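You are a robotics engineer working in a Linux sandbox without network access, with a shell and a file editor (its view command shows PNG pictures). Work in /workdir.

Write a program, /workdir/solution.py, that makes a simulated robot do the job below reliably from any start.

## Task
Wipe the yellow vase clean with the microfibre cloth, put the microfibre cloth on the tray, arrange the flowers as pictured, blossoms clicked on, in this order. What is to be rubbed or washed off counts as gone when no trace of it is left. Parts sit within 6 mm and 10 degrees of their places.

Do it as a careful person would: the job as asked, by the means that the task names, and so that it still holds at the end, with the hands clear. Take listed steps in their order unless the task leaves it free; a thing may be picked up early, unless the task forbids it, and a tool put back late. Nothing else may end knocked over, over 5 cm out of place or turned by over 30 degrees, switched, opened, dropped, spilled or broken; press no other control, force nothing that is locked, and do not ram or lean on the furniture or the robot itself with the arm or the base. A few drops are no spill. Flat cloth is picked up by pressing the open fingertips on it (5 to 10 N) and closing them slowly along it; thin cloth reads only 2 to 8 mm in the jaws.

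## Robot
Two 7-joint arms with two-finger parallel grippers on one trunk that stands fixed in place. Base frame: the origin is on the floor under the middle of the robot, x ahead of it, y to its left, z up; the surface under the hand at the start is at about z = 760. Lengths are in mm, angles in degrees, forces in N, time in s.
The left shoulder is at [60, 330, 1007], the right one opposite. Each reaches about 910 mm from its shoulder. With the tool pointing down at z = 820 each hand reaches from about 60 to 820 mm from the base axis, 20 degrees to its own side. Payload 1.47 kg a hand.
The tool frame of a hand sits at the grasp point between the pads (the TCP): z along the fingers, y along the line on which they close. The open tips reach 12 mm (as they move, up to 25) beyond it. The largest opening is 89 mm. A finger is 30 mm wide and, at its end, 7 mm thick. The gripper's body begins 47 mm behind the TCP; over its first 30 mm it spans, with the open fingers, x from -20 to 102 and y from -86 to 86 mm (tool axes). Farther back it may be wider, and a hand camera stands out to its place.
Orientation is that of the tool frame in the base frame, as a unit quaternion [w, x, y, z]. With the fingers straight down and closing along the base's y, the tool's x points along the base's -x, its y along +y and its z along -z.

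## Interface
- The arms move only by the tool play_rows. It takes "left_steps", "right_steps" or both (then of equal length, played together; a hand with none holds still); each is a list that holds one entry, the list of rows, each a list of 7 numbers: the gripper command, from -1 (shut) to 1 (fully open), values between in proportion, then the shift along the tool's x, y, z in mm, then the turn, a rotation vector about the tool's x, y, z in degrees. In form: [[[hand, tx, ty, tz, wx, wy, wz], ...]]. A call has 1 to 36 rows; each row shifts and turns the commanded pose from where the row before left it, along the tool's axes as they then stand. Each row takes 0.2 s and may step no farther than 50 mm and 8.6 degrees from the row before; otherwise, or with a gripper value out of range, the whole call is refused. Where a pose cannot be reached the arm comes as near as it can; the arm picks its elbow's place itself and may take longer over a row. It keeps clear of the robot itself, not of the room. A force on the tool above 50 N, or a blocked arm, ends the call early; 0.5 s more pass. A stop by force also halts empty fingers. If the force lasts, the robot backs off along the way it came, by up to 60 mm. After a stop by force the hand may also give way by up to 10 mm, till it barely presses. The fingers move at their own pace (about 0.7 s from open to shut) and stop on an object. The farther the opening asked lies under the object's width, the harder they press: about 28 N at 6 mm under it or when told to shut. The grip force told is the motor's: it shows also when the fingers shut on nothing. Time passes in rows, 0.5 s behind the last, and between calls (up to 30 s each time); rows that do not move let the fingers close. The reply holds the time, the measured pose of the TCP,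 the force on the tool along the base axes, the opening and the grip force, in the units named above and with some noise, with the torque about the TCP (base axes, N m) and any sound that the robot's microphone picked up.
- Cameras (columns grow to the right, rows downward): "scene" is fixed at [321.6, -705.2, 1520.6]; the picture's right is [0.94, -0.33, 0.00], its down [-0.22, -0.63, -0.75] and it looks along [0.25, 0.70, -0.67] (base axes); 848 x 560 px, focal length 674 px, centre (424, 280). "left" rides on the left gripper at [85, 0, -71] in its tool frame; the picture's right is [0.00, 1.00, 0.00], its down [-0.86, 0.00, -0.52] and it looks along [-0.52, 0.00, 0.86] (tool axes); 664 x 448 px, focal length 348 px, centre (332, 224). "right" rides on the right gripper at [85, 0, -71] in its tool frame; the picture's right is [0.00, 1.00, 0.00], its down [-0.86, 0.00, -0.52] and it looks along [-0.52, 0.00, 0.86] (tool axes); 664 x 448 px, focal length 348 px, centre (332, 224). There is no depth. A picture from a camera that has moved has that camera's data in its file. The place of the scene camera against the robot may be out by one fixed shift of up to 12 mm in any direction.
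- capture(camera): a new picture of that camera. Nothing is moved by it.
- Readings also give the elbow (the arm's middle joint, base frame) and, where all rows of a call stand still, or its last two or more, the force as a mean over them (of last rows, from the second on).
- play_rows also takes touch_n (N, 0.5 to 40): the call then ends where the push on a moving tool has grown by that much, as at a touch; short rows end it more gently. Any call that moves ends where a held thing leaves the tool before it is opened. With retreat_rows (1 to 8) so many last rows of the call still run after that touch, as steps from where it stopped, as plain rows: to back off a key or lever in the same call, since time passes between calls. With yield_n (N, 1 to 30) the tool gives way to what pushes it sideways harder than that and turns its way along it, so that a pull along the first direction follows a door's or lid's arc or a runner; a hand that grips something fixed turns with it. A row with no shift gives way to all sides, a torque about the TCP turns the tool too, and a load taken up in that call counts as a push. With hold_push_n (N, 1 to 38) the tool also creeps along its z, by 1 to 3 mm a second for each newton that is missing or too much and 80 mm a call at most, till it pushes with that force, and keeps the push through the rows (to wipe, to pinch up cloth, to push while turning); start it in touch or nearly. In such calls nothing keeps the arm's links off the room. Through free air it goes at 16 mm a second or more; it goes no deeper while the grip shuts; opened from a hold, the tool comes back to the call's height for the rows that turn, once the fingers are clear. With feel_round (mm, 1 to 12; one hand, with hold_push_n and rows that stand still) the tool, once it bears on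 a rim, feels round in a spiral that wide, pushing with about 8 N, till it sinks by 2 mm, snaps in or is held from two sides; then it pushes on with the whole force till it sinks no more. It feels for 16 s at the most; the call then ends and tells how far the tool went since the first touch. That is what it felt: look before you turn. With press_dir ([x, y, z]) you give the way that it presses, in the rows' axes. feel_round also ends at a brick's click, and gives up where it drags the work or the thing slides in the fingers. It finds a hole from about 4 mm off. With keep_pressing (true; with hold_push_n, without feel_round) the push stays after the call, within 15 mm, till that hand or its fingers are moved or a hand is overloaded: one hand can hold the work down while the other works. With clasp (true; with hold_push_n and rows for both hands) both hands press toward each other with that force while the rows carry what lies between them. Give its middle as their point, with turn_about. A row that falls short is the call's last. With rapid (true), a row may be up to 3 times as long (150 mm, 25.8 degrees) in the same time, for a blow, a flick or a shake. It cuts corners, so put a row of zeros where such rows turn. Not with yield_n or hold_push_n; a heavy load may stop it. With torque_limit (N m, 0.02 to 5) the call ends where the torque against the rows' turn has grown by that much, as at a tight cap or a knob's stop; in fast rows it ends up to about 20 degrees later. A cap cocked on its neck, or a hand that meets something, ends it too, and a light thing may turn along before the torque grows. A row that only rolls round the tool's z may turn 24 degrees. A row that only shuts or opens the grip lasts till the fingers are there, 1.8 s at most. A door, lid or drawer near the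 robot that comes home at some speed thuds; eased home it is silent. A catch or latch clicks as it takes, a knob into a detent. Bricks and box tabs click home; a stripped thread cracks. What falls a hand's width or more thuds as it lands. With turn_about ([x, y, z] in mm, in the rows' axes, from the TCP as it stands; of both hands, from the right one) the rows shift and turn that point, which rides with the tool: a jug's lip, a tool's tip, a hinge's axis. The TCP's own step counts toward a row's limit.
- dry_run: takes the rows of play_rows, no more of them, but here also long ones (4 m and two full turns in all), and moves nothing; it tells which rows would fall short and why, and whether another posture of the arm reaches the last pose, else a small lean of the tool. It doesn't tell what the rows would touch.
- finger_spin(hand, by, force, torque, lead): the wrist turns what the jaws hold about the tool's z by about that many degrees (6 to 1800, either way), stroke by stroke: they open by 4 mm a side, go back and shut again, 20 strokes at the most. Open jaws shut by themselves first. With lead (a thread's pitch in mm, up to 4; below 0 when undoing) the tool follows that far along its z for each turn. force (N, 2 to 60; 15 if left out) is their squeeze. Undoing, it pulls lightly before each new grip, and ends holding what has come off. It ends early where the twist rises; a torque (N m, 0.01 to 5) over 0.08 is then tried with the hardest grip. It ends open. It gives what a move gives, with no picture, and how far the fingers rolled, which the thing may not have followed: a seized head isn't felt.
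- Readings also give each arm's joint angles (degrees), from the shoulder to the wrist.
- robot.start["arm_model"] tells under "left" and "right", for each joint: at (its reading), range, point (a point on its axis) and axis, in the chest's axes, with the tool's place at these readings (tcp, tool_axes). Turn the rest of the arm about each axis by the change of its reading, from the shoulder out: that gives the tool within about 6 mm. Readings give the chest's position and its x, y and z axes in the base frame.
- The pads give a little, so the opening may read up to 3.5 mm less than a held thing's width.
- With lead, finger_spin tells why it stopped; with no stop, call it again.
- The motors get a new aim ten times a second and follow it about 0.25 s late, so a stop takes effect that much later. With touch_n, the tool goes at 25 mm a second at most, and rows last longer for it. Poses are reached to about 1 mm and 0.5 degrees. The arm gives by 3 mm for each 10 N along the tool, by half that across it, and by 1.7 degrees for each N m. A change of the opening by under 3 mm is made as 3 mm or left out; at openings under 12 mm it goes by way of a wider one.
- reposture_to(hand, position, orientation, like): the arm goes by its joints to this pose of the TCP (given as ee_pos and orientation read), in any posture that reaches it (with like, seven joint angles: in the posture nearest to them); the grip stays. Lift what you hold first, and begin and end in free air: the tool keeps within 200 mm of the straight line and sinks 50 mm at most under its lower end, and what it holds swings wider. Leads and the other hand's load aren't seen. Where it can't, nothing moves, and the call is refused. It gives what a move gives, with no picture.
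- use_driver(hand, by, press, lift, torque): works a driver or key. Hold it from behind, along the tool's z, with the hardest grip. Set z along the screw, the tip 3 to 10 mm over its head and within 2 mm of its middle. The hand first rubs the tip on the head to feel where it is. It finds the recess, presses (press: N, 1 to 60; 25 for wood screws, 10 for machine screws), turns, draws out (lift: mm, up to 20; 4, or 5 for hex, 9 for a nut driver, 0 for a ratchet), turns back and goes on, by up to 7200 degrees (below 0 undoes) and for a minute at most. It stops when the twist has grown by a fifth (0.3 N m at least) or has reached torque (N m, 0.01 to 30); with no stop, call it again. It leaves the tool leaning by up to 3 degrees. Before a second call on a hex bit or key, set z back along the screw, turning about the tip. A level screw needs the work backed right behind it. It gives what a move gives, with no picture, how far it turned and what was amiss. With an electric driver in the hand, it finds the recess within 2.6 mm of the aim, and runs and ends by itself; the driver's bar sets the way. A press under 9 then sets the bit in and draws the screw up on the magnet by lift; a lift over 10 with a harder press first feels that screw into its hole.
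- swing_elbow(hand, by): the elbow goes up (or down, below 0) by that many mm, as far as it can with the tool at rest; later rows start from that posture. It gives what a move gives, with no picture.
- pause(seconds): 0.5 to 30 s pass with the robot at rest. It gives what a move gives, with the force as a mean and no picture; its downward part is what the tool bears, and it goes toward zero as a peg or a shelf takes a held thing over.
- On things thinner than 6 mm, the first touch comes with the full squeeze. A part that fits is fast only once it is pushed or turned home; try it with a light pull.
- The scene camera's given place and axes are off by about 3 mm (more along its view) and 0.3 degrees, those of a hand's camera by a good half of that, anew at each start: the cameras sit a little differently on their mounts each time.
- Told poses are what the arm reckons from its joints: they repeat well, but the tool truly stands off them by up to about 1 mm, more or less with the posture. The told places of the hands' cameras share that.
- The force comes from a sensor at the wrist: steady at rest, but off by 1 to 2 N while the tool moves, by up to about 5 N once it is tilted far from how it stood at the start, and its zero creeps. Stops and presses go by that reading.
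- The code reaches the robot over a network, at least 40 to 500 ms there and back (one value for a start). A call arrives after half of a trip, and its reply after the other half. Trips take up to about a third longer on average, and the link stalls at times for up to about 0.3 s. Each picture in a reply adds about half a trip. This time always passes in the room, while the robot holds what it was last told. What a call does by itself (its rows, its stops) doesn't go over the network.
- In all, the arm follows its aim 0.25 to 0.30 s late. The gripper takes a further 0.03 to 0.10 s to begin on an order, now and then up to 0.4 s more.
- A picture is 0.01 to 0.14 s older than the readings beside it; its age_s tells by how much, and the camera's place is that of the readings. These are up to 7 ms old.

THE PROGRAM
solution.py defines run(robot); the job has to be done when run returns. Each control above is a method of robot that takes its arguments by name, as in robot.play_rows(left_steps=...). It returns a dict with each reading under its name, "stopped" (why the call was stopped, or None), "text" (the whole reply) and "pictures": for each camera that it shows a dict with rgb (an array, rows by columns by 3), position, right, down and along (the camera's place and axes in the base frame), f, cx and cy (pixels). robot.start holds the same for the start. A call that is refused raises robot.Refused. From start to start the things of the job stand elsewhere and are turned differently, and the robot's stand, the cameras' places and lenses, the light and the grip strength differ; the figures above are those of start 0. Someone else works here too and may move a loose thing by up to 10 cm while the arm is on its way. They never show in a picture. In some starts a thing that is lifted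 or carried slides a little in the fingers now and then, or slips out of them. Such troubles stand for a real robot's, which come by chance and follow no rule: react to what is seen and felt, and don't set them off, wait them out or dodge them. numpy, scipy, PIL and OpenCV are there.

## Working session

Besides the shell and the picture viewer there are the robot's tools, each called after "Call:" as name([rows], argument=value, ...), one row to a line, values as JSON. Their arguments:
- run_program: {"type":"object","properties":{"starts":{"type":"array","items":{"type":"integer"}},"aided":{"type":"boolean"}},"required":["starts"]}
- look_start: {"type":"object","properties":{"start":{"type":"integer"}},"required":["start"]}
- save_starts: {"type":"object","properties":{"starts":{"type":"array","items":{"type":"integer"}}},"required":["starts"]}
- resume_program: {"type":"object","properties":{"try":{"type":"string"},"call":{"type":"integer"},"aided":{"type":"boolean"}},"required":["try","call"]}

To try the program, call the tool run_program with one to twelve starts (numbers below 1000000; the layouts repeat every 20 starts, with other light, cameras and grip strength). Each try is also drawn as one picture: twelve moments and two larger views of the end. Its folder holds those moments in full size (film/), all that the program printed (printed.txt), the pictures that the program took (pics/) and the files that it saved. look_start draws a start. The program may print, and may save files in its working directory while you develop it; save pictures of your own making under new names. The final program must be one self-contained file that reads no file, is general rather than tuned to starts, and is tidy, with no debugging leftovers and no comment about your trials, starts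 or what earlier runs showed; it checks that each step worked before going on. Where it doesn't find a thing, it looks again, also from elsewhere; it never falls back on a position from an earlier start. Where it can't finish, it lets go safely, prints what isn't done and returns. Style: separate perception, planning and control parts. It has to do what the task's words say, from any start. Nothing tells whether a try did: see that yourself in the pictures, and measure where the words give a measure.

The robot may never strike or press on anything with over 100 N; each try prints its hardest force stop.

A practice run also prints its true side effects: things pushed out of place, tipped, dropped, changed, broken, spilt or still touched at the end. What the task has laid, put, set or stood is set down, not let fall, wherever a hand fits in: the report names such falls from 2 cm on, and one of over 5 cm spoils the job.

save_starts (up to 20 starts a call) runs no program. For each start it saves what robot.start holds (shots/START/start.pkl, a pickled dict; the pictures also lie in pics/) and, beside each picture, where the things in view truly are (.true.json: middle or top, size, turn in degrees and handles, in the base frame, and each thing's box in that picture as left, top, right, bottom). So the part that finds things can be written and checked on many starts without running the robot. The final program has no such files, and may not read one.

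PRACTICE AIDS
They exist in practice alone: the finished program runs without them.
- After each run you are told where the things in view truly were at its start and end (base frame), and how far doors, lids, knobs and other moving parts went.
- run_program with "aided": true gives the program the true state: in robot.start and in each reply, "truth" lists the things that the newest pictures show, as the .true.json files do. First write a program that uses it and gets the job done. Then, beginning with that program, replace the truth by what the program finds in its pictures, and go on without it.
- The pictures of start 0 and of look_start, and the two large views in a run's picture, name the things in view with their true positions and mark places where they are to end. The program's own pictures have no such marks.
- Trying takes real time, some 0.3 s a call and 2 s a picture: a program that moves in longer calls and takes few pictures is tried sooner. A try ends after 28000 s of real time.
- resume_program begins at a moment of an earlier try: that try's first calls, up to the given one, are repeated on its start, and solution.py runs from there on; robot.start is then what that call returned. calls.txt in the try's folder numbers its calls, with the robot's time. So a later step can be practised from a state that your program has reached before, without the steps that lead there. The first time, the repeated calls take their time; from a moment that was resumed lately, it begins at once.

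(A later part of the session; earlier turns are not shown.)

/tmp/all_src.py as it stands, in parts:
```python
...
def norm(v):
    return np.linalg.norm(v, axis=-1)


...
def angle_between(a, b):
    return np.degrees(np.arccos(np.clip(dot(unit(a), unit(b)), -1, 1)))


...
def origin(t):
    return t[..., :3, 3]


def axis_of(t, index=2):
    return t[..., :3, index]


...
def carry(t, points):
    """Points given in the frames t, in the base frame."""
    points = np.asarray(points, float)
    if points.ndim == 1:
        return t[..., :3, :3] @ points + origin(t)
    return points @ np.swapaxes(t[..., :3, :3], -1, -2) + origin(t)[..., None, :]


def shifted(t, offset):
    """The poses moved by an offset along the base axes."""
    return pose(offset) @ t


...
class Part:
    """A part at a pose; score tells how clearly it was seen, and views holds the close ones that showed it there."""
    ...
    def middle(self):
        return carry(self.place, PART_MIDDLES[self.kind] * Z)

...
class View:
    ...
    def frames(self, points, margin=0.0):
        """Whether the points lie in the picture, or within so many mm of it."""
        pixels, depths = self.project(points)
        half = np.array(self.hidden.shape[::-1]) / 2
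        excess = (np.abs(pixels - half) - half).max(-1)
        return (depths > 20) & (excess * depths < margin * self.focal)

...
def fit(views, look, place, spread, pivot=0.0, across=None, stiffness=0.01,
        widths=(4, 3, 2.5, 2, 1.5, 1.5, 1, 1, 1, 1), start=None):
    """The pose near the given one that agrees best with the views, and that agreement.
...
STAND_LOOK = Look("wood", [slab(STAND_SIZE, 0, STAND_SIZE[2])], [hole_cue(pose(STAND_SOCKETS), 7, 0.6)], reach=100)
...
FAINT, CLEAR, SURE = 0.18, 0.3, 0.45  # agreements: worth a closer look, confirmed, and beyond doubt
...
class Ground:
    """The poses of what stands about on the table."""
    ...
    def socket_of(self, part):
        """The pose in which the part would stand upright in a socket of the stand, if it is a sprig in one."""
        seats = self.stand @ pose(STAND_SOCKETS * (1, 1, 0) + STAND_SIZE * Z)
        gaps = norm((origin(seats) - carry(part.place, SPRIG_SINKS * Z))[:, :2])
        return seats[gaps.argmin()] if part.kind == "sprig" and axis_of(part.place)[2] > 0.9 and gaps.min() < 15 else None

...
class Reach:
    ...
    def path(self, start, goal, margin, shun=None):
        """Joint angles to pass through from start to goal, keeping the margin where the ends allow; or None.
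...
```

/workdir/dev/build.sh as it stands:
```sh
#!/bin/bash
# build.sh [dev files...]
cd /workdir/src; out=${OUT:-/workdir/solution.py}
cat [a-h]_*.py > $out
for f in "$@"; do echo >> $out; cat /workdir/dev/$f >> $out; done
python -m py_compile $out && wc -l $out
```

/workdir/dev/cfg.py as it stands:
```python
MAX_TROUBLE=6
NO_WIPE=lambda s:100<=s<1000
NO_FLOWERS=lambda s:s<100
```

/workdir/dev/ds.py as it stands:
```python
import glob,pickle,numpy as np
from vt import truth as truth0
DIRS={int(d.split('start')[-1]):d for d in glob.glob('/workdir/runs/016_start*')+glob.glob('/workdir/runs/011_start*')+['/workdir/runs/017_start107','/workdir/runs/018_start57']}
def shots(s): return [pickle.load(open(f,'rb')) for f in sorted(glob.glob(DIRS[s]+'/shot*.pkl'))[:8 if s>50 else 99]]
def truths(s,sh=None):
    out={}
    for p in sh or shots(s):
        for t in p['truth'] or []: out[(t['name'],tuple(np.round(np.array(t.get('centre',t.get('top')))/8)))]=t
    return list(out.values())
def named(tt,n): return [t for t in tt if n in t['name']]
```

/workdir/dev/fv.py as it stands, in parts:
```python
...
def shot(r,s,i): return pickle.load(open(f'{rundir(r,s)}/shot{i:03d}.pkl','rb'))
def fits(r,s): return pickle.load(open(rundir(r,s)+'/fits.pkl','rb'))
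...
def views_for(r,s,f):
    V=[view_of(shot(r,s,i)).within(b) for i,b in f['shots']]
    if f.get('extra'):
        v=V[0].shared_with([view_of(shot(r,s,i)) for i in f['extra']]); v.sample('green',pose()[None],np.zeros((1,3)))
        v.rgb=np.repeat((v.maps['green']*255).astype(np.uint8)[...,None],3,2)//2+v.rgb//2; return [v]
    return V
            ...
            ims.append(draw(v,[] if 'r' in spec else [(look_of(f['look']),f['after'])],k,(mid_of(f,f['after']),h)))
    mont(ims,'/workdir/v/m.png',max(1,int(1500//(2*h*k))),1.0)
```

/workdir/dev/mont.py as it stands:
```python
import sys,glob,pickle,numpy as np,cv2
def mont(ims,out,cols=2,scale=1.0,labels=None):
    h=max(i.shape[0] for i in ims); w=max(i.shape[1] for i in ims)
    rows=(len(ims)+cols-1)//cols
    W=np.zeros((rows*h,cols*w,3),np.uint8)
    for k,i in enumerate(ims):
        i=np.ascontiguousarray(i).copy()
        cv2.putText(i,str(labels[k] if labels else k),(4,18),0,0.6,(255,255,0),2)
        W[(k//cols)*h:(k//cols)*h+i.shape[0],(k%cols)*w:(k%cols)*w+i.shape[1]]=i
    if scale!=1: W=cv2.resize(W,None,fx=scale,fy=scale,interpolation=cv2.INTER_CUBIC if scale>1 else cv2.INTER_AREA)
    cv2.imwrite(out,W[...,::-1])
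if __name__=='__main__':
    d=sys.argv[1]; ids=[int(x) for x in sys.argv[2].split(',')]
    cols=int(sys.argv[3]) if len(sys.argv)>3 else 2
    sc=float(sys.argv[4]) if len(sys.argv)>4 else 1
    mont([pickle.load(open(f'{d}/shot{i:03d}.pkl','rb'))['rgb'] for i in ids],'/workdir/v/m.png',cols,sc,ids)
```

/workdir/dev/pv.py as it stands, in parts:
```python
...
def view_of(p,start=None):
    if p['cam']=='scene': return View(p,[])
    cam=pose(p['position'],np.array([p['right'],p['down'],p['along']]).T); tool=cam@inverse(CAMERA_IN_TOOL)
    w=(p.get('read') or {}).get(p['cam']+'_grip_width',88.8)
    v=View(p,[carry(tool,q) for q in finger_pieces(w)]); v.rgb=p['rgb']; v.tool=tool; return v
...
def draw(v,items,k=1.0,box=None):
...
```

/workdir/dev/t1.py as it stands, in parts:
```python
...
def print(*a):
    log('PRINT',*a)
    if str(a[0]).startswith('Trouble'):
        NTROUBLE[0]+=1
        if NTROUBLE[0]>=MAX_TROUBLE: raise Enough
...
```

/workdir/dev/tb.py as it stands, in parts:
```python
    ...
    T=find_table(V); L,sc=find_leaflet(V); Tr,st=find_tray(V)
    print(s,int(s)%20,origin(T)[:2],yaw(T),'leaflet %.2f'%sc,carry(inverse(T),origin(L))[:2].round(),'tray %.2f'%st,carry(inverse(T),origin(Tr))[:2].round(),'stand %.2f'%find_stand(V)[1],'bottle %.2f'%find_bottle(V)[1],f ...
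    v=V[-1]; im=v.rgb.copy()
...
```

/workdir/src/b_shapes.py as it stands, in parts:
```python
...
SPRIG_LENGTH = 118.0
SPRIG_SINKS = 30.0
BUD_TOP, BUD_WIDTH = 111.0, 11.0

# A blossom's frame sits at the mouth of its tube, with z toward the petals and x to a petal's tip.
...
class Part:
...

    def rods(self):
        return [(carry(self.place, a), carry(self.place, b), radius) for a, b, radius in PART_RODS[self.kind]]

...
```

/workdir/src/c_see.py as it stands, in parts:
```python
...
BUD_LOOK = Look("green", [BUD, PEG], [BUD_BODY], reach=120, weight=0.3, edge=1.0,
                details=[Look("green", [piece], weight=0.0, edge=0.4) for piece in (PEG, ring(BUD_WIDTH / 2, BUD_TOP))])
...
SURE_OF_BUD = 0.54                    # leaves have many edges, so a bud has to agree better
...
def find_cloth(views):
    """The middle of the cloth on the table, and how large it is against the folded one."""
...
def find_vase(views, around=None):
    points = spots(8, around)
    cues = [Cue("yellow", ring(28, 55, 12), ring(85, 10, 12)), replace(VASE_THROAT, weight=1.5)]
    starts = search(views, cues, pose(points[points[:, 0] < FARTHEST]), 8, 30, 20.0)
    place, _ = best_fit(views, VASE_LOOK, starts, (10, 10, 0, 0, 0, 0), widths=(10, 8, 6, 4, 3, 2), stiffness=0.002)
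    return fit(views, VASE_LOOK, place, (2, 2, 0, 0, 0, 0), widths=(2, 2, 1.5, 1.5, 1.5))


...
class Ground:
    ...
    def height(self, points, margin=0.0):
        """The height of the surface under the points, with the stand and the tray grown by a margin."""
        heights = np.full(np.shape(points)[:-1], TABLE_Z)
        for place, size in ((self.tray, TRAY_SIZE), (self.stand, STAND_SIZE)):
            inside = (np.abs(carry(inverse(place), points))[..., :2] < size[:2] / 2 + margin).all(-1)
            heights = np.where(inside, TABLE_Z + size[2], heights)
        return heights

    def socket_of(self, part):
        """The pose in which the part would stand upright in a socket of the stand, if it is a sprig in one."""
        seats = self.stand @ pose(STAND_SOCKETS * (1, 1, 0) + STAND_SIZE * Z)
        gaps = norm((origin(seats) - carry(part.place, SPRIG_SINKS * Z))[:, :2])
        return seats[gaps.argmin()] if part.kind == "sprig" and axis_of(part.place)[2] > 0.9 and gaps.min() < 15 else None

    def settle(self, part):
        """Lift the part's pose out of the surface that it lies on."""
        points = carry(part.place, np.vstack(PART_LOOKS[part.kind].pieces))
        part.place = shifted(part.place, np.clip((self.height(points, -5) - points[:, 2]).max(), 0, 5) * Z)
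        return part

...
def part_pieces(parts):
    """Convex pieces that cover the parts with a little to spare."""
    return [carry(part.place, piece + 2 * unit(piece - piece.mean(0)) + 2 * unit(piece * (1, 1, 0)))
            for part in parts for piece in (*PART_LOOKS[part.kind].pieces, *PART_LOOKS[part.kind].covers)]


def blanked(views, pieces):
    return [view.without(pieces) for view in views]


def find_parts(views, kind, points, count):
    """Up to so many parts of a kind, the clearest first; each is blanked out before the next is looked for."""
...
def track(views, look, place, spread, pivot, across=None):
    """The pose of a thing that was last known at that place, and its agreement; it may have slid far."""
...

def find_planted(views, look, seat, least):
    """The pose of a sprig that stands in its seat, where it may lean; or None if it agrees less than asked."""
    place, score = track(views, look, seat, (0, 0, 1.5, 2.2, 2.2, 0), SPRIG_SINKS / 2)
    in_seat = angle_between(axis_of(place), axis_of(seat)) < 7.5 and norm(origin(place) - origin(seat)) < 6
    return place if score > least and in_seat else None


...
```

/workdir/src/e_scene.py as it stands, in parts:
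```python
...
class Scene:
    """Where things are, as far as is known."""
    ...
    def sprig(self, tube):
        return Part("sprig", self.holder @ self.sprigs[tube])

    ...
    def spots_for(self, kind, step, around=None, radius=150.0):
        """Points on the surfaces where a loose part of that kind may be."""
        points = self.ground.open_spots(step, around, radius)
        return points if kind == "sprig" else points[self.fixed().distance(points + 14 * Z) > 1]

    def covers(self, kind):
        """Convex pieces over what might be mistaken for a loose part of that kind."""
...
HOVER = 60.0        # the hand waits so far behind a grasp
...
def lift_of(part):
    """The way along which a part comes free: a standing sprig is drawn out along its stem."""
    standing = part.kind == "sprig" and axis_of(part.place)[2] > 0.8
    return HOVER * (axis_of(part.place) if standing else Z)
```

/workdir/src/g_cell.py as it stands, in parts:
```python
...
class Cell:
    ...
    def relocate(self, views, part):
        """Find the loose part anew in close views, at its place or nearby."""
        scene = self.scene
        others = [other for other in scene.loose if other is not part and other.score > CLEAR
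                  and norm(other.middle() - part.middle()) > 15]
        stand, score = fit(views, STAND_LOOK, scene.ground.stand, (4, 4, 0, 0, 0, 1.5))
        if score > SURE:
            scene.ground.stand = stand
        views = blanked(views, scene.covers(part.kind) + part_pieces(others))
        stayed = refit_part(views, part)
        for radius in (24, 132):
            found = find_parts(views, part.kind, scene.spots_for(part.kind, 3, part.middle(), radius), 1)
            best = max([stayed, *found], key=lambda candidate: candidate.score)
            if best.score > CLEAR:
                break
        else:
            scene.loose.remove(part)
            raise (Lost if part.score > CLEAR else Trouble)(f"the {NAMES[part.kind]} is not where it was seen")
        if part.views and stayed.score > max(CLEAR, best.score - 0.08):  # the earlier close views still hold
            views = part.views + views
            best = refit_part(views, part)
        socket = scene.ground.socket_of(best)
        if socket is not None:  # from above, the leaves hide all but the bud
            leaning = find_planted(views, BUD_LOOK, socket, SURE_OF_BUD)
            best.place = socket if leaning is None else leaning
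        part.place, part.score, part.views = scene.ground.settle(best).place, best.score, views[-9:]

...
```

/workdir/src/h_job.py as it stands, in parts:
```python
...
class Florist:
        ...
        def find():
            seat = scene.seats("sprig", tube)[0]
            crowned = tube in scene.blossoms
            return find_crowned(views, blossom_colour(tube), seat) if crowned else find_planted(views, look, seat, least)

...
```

```bash
cd /workdir/dev; cat pv.py | head -40; ls -d ../runs/*start{105,125,116,25,34,16}* ; grep -n -E "relocate|sprig" ../runs/019_start116/log.txt | head -20 | cut -c1-200
```

```text
import sys,time,glob,pickle
G={}
exec(''.join(open(f).read() for f in sorted(glob.glob('/workdir/src/[a-h]_*.py'))),G); globals().update({k:v for k,v in G.items() if not k.startswith('__')})
from ds import *
from mont import mont
def view_of(p,start=None):
    if p['cam']=='scene': return View(p,[])
    cam=pose(p['position'],np.array([p['right'],p['down'],p['along']]).T); tool=cam@inverse(CAMERA_IN_TOOL)
    w=(p.get('read') or {}).get(p['cam']+'_grip_width',88.8)
    v=View(p,[carry(tool,q) for q in finger_pieces(w)]); v.rgb=p['rgb']; v.tool=tool; return v
def views_of(s): return [view_of(p) for p in shots(s) if p['cam']!='scene']
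def draw(v,items,k=1.0,box=None):
    im=v.rgb.copy(); im[v.hidden>0]=im[v.hidden>0]//2+np.uint8((0,0,80))
    o=np.zeros(2)
    if box is not None:
        c=v.project(np.asarray(box[0],float))[0].round().astype(int); h=box[1]; c=np.clip(c,-300,900)
        im=cv2.copyMakeBorder(im,700,700,700,700,0)[c[1]+700-h:c[1]+700+h,c[0]+700-h:c[0]+700+h]; o=c-h
        im=(255*(im/255.)**(1/1.25)).astype(np.uint8)
    im=cv2.resize(im,None,fx=k,fy=k,interpolation=cv2.INTER_CUBIC)
    for look,place,*c in items:
        if place is None: continue
        pts=[np.vstack([sum(v.outline(place,l.pieces,l.covers,1.0))/2 for l in (look,*look.details)])]+[q.inner for q in look.cues]
        for j,P in enumerate(pts):
            uv,d=v.project(carry(place,P))
            for u in ((uv+0.5-o)*k-0.5)[(d>20)&(np.abs(uv).max(1)<3000)]: cv2.circle(im,tuple((u*16).round().astype(int).tolist()),12,c[0] if c else ((255,0,0) if j==0 else (0,255,255)),-1,cv2.LINE_AA,4)
    return im
def yaw(T): return float(azimuth_of(axis_of(T,0)))
../runs/003_start16
../runs/004_start16
../runs/005_start16
../runs/006_start16
../runs/007_start16
../runs/008_start16
../runs/009_start16
../runs/010_start16
../runs/014_start16
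../runs/015_start16
../runs/016_start25
../runs/016_start34
../runs/017_start105
../runs/018_start125
../runs/019_start116
35:  59.0   152   relocate -> fit0 holder 0.76 [ 291. -219.  788.] err [ 1.2 -0.9  0.4] tilt 1/0
71:  86.5   248 PICK sprig 0
81:  93.4   270   relocate -> fit4 sprig 0.46 [532. -16. 841.] err [ 4.   2.9 10. ] tilt 7/3
90: 102.0   291 PRINT Trouble: the left hand shut to 5.9 mm on the sprig's bud.
92: 103.4   294 PICK sprig 0
102: 110.1   316   relocate -> fit5 sprig 0.42 [527. -86. 834.] err [-1.   2.7  2.6] tilt 9/3
104: 110.1   316 PICK sprig 0
114: 117.6   337   relocate -> fit6 sprig 0.40 [527. -86. 836.] err [-1.4  2.5  5.5] tilt 9/3
123: 124.2   354 PRINT Trouble: the left hand shut to 5.5 mm on the sprig's bud.
125: 125.6   356 PICK sprig 0
135: 132.2   372   relocate -> fit7 sprig 0.52 [533. -86. 840.] err [-0.4  2.7  9.5] tilt 13/5
139: 134.1   376 PICK sprig 0
149: 140.2   392   relocate -> fit8 sprig 0.54 [535. -85. 846.] err [ 1.6  4.3 14.9] tilt 12/5
158: 146.9   406 PRINT Trouble: the left hand shut to 0.0 mm on the sprig's bud.
160: 148.4   409 PICK sprig 0
171: 159.8   433   relocate -> fit9 sprig 0.62 [598. -92. 773.] err [ 3.3 -3.4 -0.5] tilt 80/81
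210: 190.0   521 PICK sprig 4
222: 203.2   555   relocate -> fit13 sprig 0.69 [ 445. -289.  771.] err [-2.1 -0.3 -2.1] tilt 82/81
284: 260.8   717 PICK sprig 1
295: 269.9   736   relocate -> fit18 sprig 0.52 [536. -86. 847.] err [ 3.7  3.2 16.3] tilt 10/5
```

```bash
cd /workdir/dev; python - <<'EOF'
def sub(path, old, new):
    s=open(path).read(); assert s.count(old)==1,(path,old[:60],s.count(old)); open(path,'w').write(s.replace(old,new))
C='../src/c_see.py'
sub(C,'''def find_planted(views, look, seat, least):
    """The pose of a sprig that stands in its seat, where it may lean; or None if it agrees less than asked."""
    place, score = track(views, look, seat, (0, 0, 1.5, 2.2, 2.2, 0), SPRIG_SINKS / 2)
    in_seat = angle_between(axis_of(place), axis_of(seat)) < 7.5 and norm(origin(place) - origin(seat)) < 6
''','''def find_planted(views, look, seat, least, lean=TUBE_PLAY):
    """The pose of a sprig that stands in its seat, where it may lean; or None if it agrees less than asked."""
    place, score = track(views, look, seat, (0, 0, 1.5, 0.44 * lean, 0.44 * lean, 0), SPRIG_SINKS / 2)
    in_seat = angle_between(axis_of(place), axis_of(seat)) < lean + 2.5 and norm(origin(place) - origin(seat)) < 6
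''')
sub('../src/b_shapes.py','''SPRIG_SINKS = 30.0
''','''SPRIG_SINKS = 30.0
TUBE_PLAY, SOCKET_PLAY = 5.0, 8.0  # how far it can lean in a tube of the holder, and in a socket of the stand
''')
sub('../src/g_cell.py','find_planted(views, BUD_LOOK, socket, SURE_OF_BUD)','find_planted(views, BUD_LOOK, socket, SURE_OF_BUD, SOCKET_PLAY)')
EOF
grep -n -E "relocate.*sprig.*tilt [0-9]+/[0-9]$" ../runs/01[678]_start*{5,34}/log.txt | cut -c1-200; cat sv.py | head -30; cat dbg.py
```

```text
../runs/017_start105/log.txt:92:  99.4   217   relocate -> fit4 sprig 0.49 [524. -71. 835.] err [ 1.  -4.2  4.1] tilt 7/8
../runs/018_start125/log.txt:81: 110.5   255   relocate -> fit4 sprig 0.47 [508. -68. 834.] err [-14.8  -0.8   3.5] tilt 15/8
../runs/018_start125/log.txt:93: 121.6   275   relocate -> fit5 sprig 0.54 [522. -72. 832.] err [-0.7 -5.4  1.4] tilt 8/8
from fv import *
import os
def surveys(pat='0[1-9][16789]'):
    for d in sorted(glob.glob('/workdir/runs/01[1678 9]_start*')+glob.glob('/workdir/runs/02*_start*')):
        r,s=os.path.basename(d).split('_start')
        S=[shot(r,s,i) for i in range(9) if os.path.exists(d+'/shot%03d.pkl'%i)]; S=[p for p in S if p['cam']!='scene'][:8]
        if len(S)<8 or not S[0].get('truth'): continue
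        T={}
        for p in S:
            for t in p['truth']: T[(t['name'],tuple(np.round(np.array(t.get('centre') or t.get('top'))/8)))]=t
        yield r,s,[view_of(p) for p in S],list(T.values())
def named(T,n): return [t for t in T if n in t['name']]
import pickle,time,builtins
LOGF=open('log.txt','a'); T0=time.time(); NOW=[0.0]; NSHOT=[0]
def log(*a):
    builtins.print('%6.1f %5.0f'%(NOW[0],time.time()-T0),*[np.round(x.astype(float),1).tolist() if isinstance(x,np.ndarray) else (round(float(x),2) if isinstance(x,(float,np.floating)) else x) for x in a],file=LOGF,flush=True)
class Spy:
    def __init__(s,r): s.r=r; s.start=r.start; s.Refused=r.Refused; s.n=0; s.truth=r.start.get('truth'); s.last={}
    def __getattr__(s,name):
        def call(**kw):
            try: rep=getattr(s.r,name)(**kw)
            except s.Refused as e:
                log('   #REFUSED',name,str(e)); raise
            s.n+=1; NOW[0]=rep.get('time_s',NOW[0])
            if rep.get('truth'): s.truth=rep['truth']
            if name=='capture':
                p=dict(rep['pictures'][kw['camera']]); p['truth']=rep.get('truth'); p['cam']=kw['camera']; p['read']=dict(s.last)
                pickle.dump(p,open('shot%03d.pkl'%NSHOT[0],'wb')); log('   #%d shot'%s.n,NSHOT[0],kw['camera']); NSHOT[0]+=1
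            else:
                s.last.update({k:v for k,v in rep.items() if k.startswith(('left','right'))})
                side=kw.get('hand') or ('left' if 'left_steps' in kw else 'right')
                g=lambda k:rep.get(side+'_'+k)
                log('   #%d'%s.n,name[:4],side[0],g('ee_pos'),'F',g('wrist_force'),'w',g('grip_width'),'q',[round(x) for x in g('joint angles')],{k:v for k,v in kw.items() if k in('touch_n','hold_push_n')} or '',rep.get('heard') or '',(rep.get('stopped') or '')[:90])
            return rep
        return call
def things(robot,name): return [t for t in (robot.truth or []) if name in t['name']]
```

```bash
cd /workdir/dev; cat > sk.py <<'EOF'
from fv import *
np.set_printoptions(suppress=True,precision=1)
ims=[]
for r,s,ids in (('017','105',[4]),('018','125',[4,5]),('019','116',[4,5,7,18])):
    F=fits(r,s)
    V0=[view_of(p) for p in [shot(r,s,i) for i in range(9)] if p['cam']!='scene'][:8]
    g=Ground.find(V0)
    for i in ids:
        f=F[i]; V=views_for(r,s,f)
        st,sc=fit(V,STAND_LOOK,g.stand,(4,4,0,0,0,1.5))
        if sc>SURE: g.stand=st
        P=Part('sprig',f['after']); so=g.socket_of(P)
        tr=[t for t in shot(r,s,f['shots'][-1][0])['truth'] if 'sprig' in t['name']]; t=min(tr,key=lambda t:norm(P.middle()-t['centre']))
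        if so is None: print(r,s,i,'no socket'); continue
        pl,score=track(V,BUD_LOOK,so,(0,0,1.5,3.5,3.5,0),15)
        print(r,s,i,'stand %.2f'%sc,'score %.2f'%score,'err',carry(pl,59*Z)-t['centre'],'tilt %.1f'%angle_between(axis_of(pl),Z),t['tilt'],'socket',origin(so)-t['centre'])
        for v in V: ims.append(draw(v,[(BUD_LOOK,pl)],2.5,(carry(pl,105*Z),50)))
mont(ims,'/workdir/v/m.png',6,1.0)
EOF
python sk.py
```

```text
017 105 4 stand 0.75 score 0.64 err [ -1.5 -10.5  -0.8] tilt 0.7 8 socket [ -1.2 -10.9 -59. ]
018 125 4 no socket
018 125 5 stand 0.73 score 0.63 err [ -0.9 -10.7  -0.2] tilt 0.8 8 socket [ -0.6 -11.3 -59. ]
019 116 4 stand 0.64 score 0.69 err [ 0.4  1.2 -3.3] tilt 3.1 3 socket [  2.3  -0.1 -59. ]
019 116 5 stand 0.68 score 0.68 err [-0.8  0.6 -2.7] tilt 3.3 3 socket [  0.8  -1.3 -59. ]
019 116 7 stand 0.66 score 0.72 err [-1.4 -0.1 -2.9] tilt 4.8 5 socket [ -4.6  -1.9 -59. ]
019 116 18 stand 0.67 score 0.70 err [ 0.8  1.  -3.2] tilt 4.9 5 socket [ -1.9  -1.5 -59. ]
```

View /workdir/v/m.png

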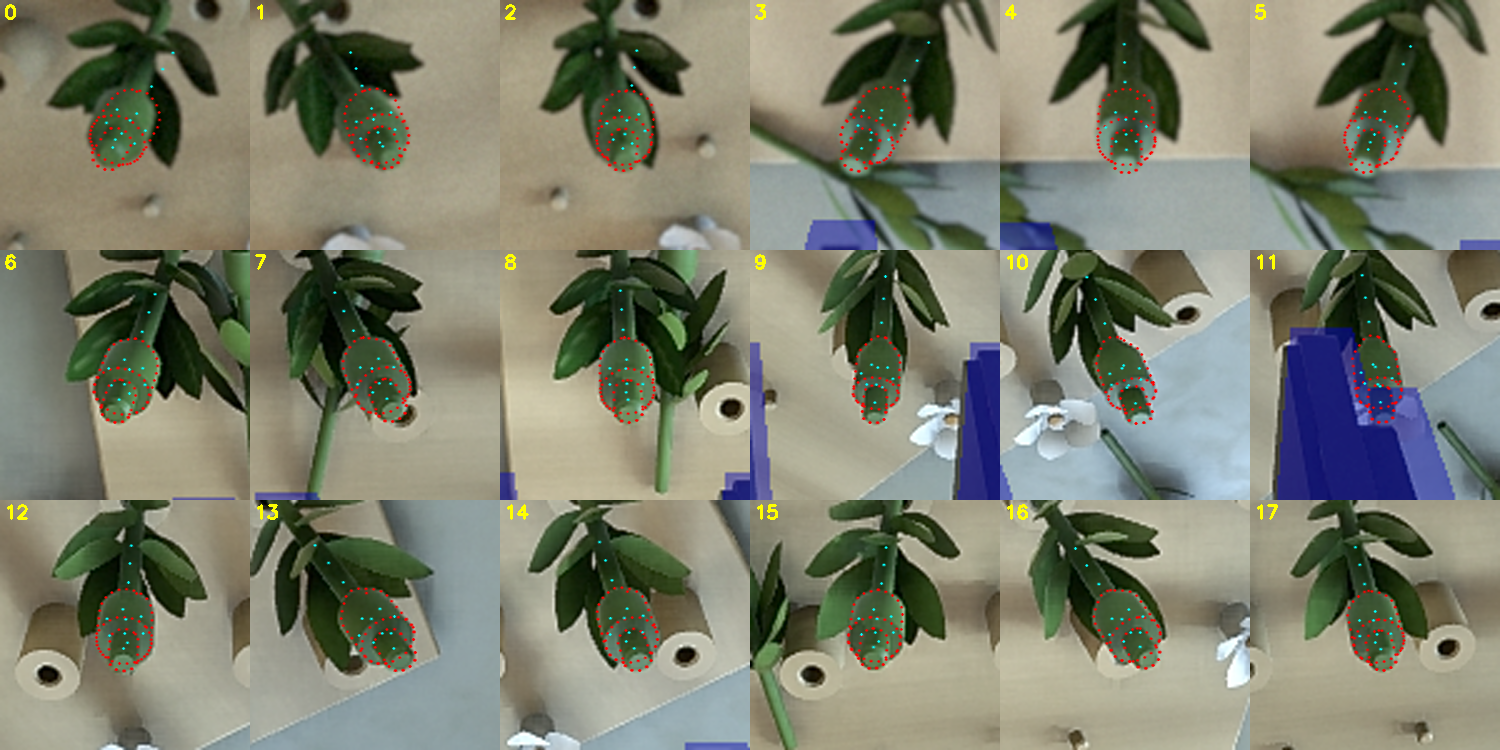

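```bash
cd /workdir/dev; cat > /tmp/q.py <<'EOF'
import sys; sys.path.insert(0,'/workdir/dev')
from fv import *
ims=[]
for r,s,c in (('017','105',(522,-68,810)),('016','34',(472,-168,810))):
    V0=[view_of(p) for p in [shot(r,s,i) for i in range(9)] if p['cam']!='scene'][:8]
    n=0
    for v in V0:
        if v.frames(np.array(c,float),-40) and n<4: ims.append(draw(v,[],3.5,(c,52))); n+=1
mont(ims,'/workdir/v/m.png',4,1.0)
EOF
python /tmp/q.py
```

```text
Traceback (most recent call last):
  File "/tmp/q.py", line 5, in <module>
    V0=[view_of(p) for p in [shot(r,s,i) for i in range(9)] if p['cam']!='scene'][:8]
                             ~~~~^^^^^^^
  File "/workdir/dev/fv.py", line 4, in shot
    def shot(r,s,i): return pickle.load(open(f'{rundir(r,s)}/shot{i:03d}.pkl','rb'))
                                        ~~~~^^^^^^^^^^^^^^^^^^^^^^^^^^^^^^^^^^^^^^^
FileNotFoundError: [Errno 2] No such file or directory: '/workdir/runs/016_start34/shot008.pkl'
```

View /workdir/v/m.png

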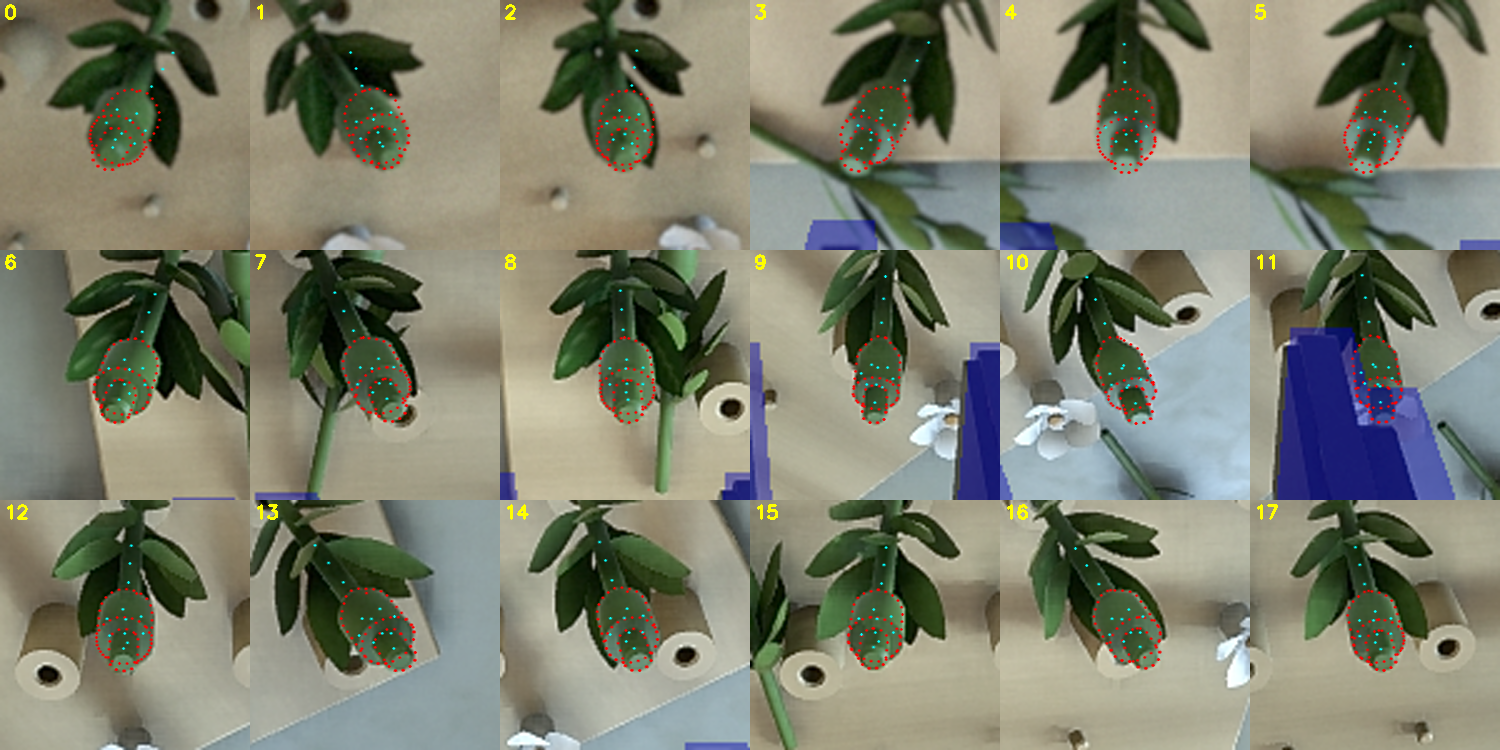

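```bash
cd /workdir/dev; sed -i 's/for i in range(9)\]/for i in range(8)]/' /tmp/q.py; python /tmp/q.py
```

```text
(no output)
```

View /workdir/v/m.png

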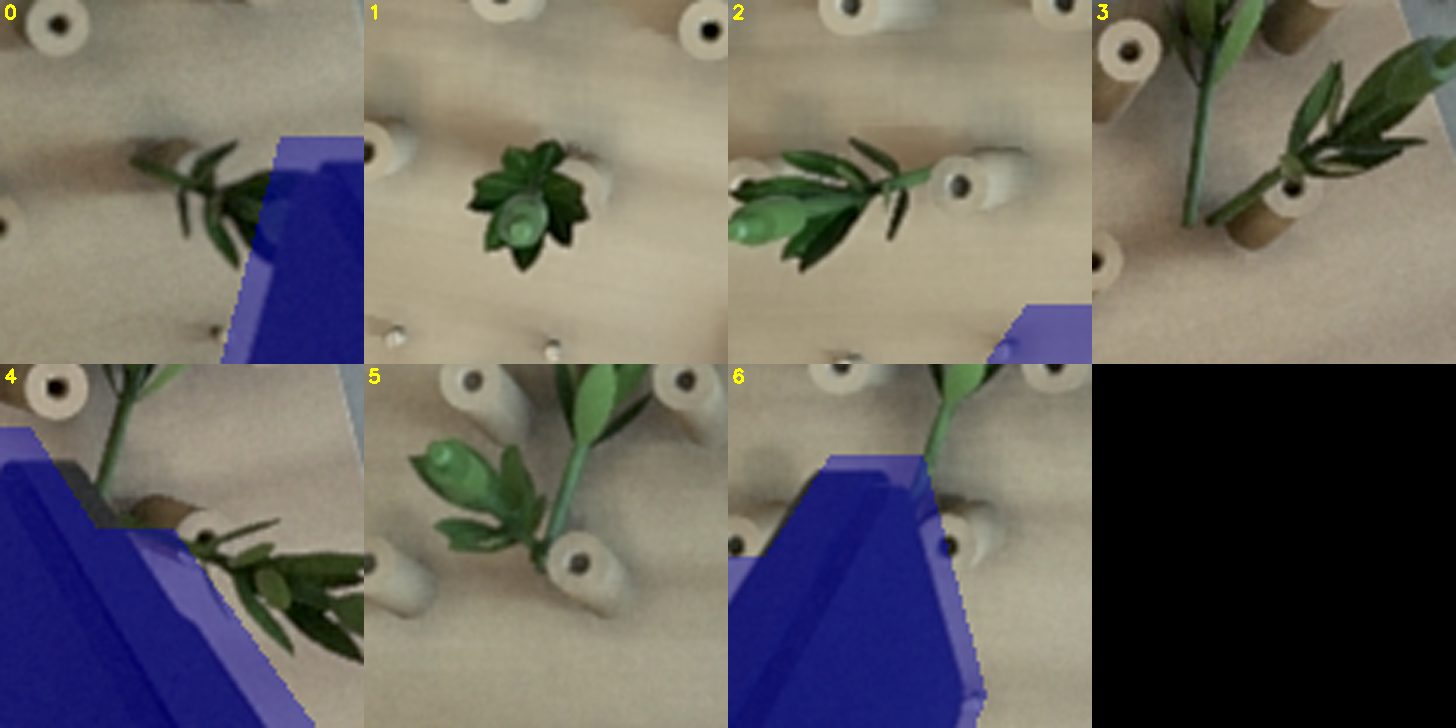

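```bash
cd /workdir/dev; python - <<'EOF'
def sub(path, old, new):
    s=open(path).read(); assert s.count(old)==1,(path,old[:60],s.count(old)); open(path,'w').write(s.replace(old,new))
C='../src/c_see.py'; B='../src/b_shapes.py'; G='../src/g_cell.py'; E='../src/e_scene.py'
sub(C,'''def find_planted(views, look, seat, least, lean=TUBE_PLAY):
    """The pose of a sprig that stands in its seat, where it may lean; or None if it agrees less than asked."""
    place, score = track(views, look, seat, (0, 0, 1.5, 0.44 * lean, 0.44 * lean, 0), SPRIG_SINKS / 2)
    in_seat = angle_between(axis_of(place), axis_of(seat)) < lean + 2.5 and norm(origin(place) - origin(seat)) < 6
''','''def find_standing(views, place, ground):
    """A sprig that stands on the ground about so; from above, its leaves hide all but its bud."""
    sight = carry(place, BUD_TOP * Z) - views[-1].position
    start = shifted(place, sight * (ground.height(origin(place)) - origin(place)[2]) / sight[2])
    return Part("sprig", *track(views, BUD_LOOK, start, (3, 3, 0, 1.5, 1.5, 0), BUD_TOP))


def find_planted(views, look, seat, least):
    """The pose of a sprig that stands in its seat, where it may lean; or None if it agrees less than asked."""
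    place, score = track(views, look, seat, (0, 0, 1.5, 2.2, 2.2, 0), SPRIG_SINKS / 2)
    in_seat = angle_between(axis_of(place), axis_of(seat)) < 7.5 and norm(origin(place) - origin(seat)) < 6
''')
s=open(C).read(); a=s.index('    def socket_of'); b=s.index('    def settle'); open(C,'w').write(s[:a]+s[b:])
sub(B,'''TUBE_PLAY, SOCKET_PLAY = 5.0, 8.0  # how far it can lean in a tube of the holder, and in a socket of the stand
''','')
sub(B,'''    def rods(self):
''','''    def is_standing_sprig(self):
        return self.kind == "sprig" and axis_of(self.place)[2] > 0.8

    def rods(self):
''')
sub(E,'''    standing = part.kind == "sprig" and axis_of(part.place)[2] > 0.8
    return HOVER * (axis_of(part.place) if standing else Z)
''','''    return HOVER * (axis_of(part.place) if part.is_standing_sprig() else Z)
''')
s=open(G).read(); a=s.index('        socket = scene.ground.socket_of'); b=s.index('        part.place, part.score, part.views =')
open(G,'w').write(s[:a]+'''        by_buds = (find_standing(views, guess.place, scene.ground) for guess in (part, best) if guess.is_standing_sprig())
        best = next((sprig for sprig in by_buds if sprig.score > SURE_OF_BUD), best)
'''+s[b:])
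EOF
cat > sk.py <<'EOF'
from fv import *
np.set_printoptions(suppress=True,precision=1)
ims=[]
for r,s,ids in (('017','105',[4]),('018','125',[4,5]),('019','116',[4,5,7,18]),('016','34',[]),('016','25',[]),('015','16',[])):
    try: V0=[view_of(p) for p in [shot(r,s,i) for i in range(8)] if p['cam']!='scene'][:8]
    except Exception as e: print(e); continue
    g=Ground.find(V0); sc=Scene(g,find_vase(V0)[0]); sc.cloth=find_cloth(V0)[0]
    H=find_parts(blanked(V0,sc.covers('holder')),'holder',sc.spots_for('holder',4),1)
    PP=[g.settle(p) for p in find_parts(blanked(V0,sc.covers('sprig')+part_pieces(H)),'sprig',sc.spots_for('sprig',4),6)]
    tr=[t for i in range(8) for t in shot(r,s,i)['truth'] if 'sprig' in t['name']]
    PP=[p for p in PP if p.is_standing_sprig()]
    for P in PP:
        t=min(tr,key=lambda t:norm(P.middle()-t['centre']))
        print(r,s,'survey %.2f'%P.score,'err',P.middle()-t['centre'],'axis',axis_of(P.place)*57,t['tilt'])
    for i in ids:
        f=fits(r,s)[i]; V=views_for(r,s,f); B=Part('sprig',f['after'])
        tr=[t for t in shot(r,s,f['shots'][-1][0])['truth'] if 'sprig' in t['name']]; t=min(tr,key=lambda t:norm(B.middle()-t['centre']))
        for P in (min(PP,key=lambda p:norm(p.middle()-B.middle())),B):
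            Q=find_standing(V,P.place,g)
            print('    ',i,'score %.2f'%Q.score,'err',Q.middle()-t['centre'],'top',carry(Q.place,111*Z),'axis',axis_of(Q.place)*57,t['tilt'])
EOF
python sk.py
```

```text
017 105 survey 0.37 err [-1.9 -1.8  5.1] axis [-1.7 -4.  56.8] 8
     4 score 0.68 err [ 1.3 -5.  -0.3] top [521.6 -76.7 882.4] axis [-3.  -5.1 56.7] 8
     4 score 0.68 err [ 0.3 -3.2 -0.4] top [521.4 -76.7 882.1] axis [-2.1 -7.2 56.5] 8
018 125 survey 0.31 err [-1.  -1.3  4. ] axis [-0.4 -5.4 56.7] 8
     4 score 0.67 err [-2.5 -3.8 -0.6] top [518.9 -76.6 882. ] axis [-1.8 -6.4 56.6] 8
     4 score 0.55 err [-15.1  -1.1  -2.7] top [516.4 -76.4 878.9] axis [ 9.4 -9.1 55.5] 8
     5 score 0.67 err [ 0.9 -3.8 -0.2] top [521.9 -76.8 882.4] axis [-2.1 -6.5 56.6] 8
     5 score 0.68 err [ 1.5 -2.7  0.1] top [521.9 -76.7 882.5] axis [-2.9 -7.7 56.4] 8
019 116 survey 0.31 err [1.8 3.2 4.1] axis [-1.   4.4 56.8] 3
     4 score 0.63 err [ 0.9 -0.9  0.1] top [527.7 -15.7 883. ] axis [-1.4  4.6 56.8] 3
     4 score 0.62 err [-5.8 -1.   0.2] top [527.3 -15.7 882.8] axis [ 5.6  4.7 56.5] 3
     5 score 0.59 err [ 0.2 72.9 -0.3] top [527.4 -12.2 882.6] axis [-0.9  4.3 56.8] 3
     5 score 0.62 err [-2.9 -2.7 -0.4] top [526.2 -84.6 882.1] axis [ 1.3  7.8 56.4] 3
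     7 score 0.57 err [-6.1 72.  -0.2] top [526.  -13.9 882.7] axis [-1.   3.4 56.9] 5
     7 score 0.67 err [-2.  -9.  -0.8] top [535.4 -87.  880.9] axis [ 4.8 12.1 55.5] 5
     18 score 0.62 err [-2.8 71.6  0.1] top [528.4 -14.  883. ] axis [-0.8  3.7 56.9] 5
     18 score 0.68 err [-1.3 -0.4 -2.1] top [536.7 -84.7 880.3] axis [ 6.5  5.1 56.4] 5
016 34 survey 0.38 err [-0.2  1.   3. ] axis [-4.1 -6.2 56.5] 7
016 25 survey 0.21 err [-3.  -0.9  1.3] axis [-1.8 -5.5 56.7] 8Traceback (most recent call last):
  File "/workdir/dev/sk.py", line 7, in <module>
    g=Ground.find(V0); sc=Scene(g,find_vase(V0)[0]); sc.cloth=find_cloth(V0)[0]
  File "<string>", line 706, in find
Trouble: the leaflet is not seen
```

```bash
cd /workdir; dev/build.sh dbg.py cfg.py t1.py; cd dev; OMP_NUM_THREADS=1 python mock.py 14 | grep -v -E "took|MOUNTED|handed" | cut -c1-150
```

```text
2678 /workdir/solution.py
  56.2 vase held right lean 0.0 q [ 48.  19.  -0. 103.  -0.  58. -87.]
  60.0 vase let go, mark 90.0
  83.6 cloth held left lean 0.0
  98.3 vase held right lean 0.0 q [ 48.  19.   0. 103.  -0.  58. 138.]
 117.5 vase let go, mark 90.0
 132.9 cloth laid [-15.   0.   0.]
 154.4 vase held right lean 0.0 q [ 48.  19.  -0. 103.  -0.  58. -12.]
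 158.2 vase let go, mark 174.0
 726.2 set down pink [400.  220.  761.1] tilt 0.0
Done.
 787.8 END layout 14 mounted 11 dirty False calls 459 pics 182 cpu 33.6 {'path': (84, 2.5, 0.2), 'view': (18, 1.4, 0.1), 'cloth': (6, 0.7, 0.3), 'rim'
```

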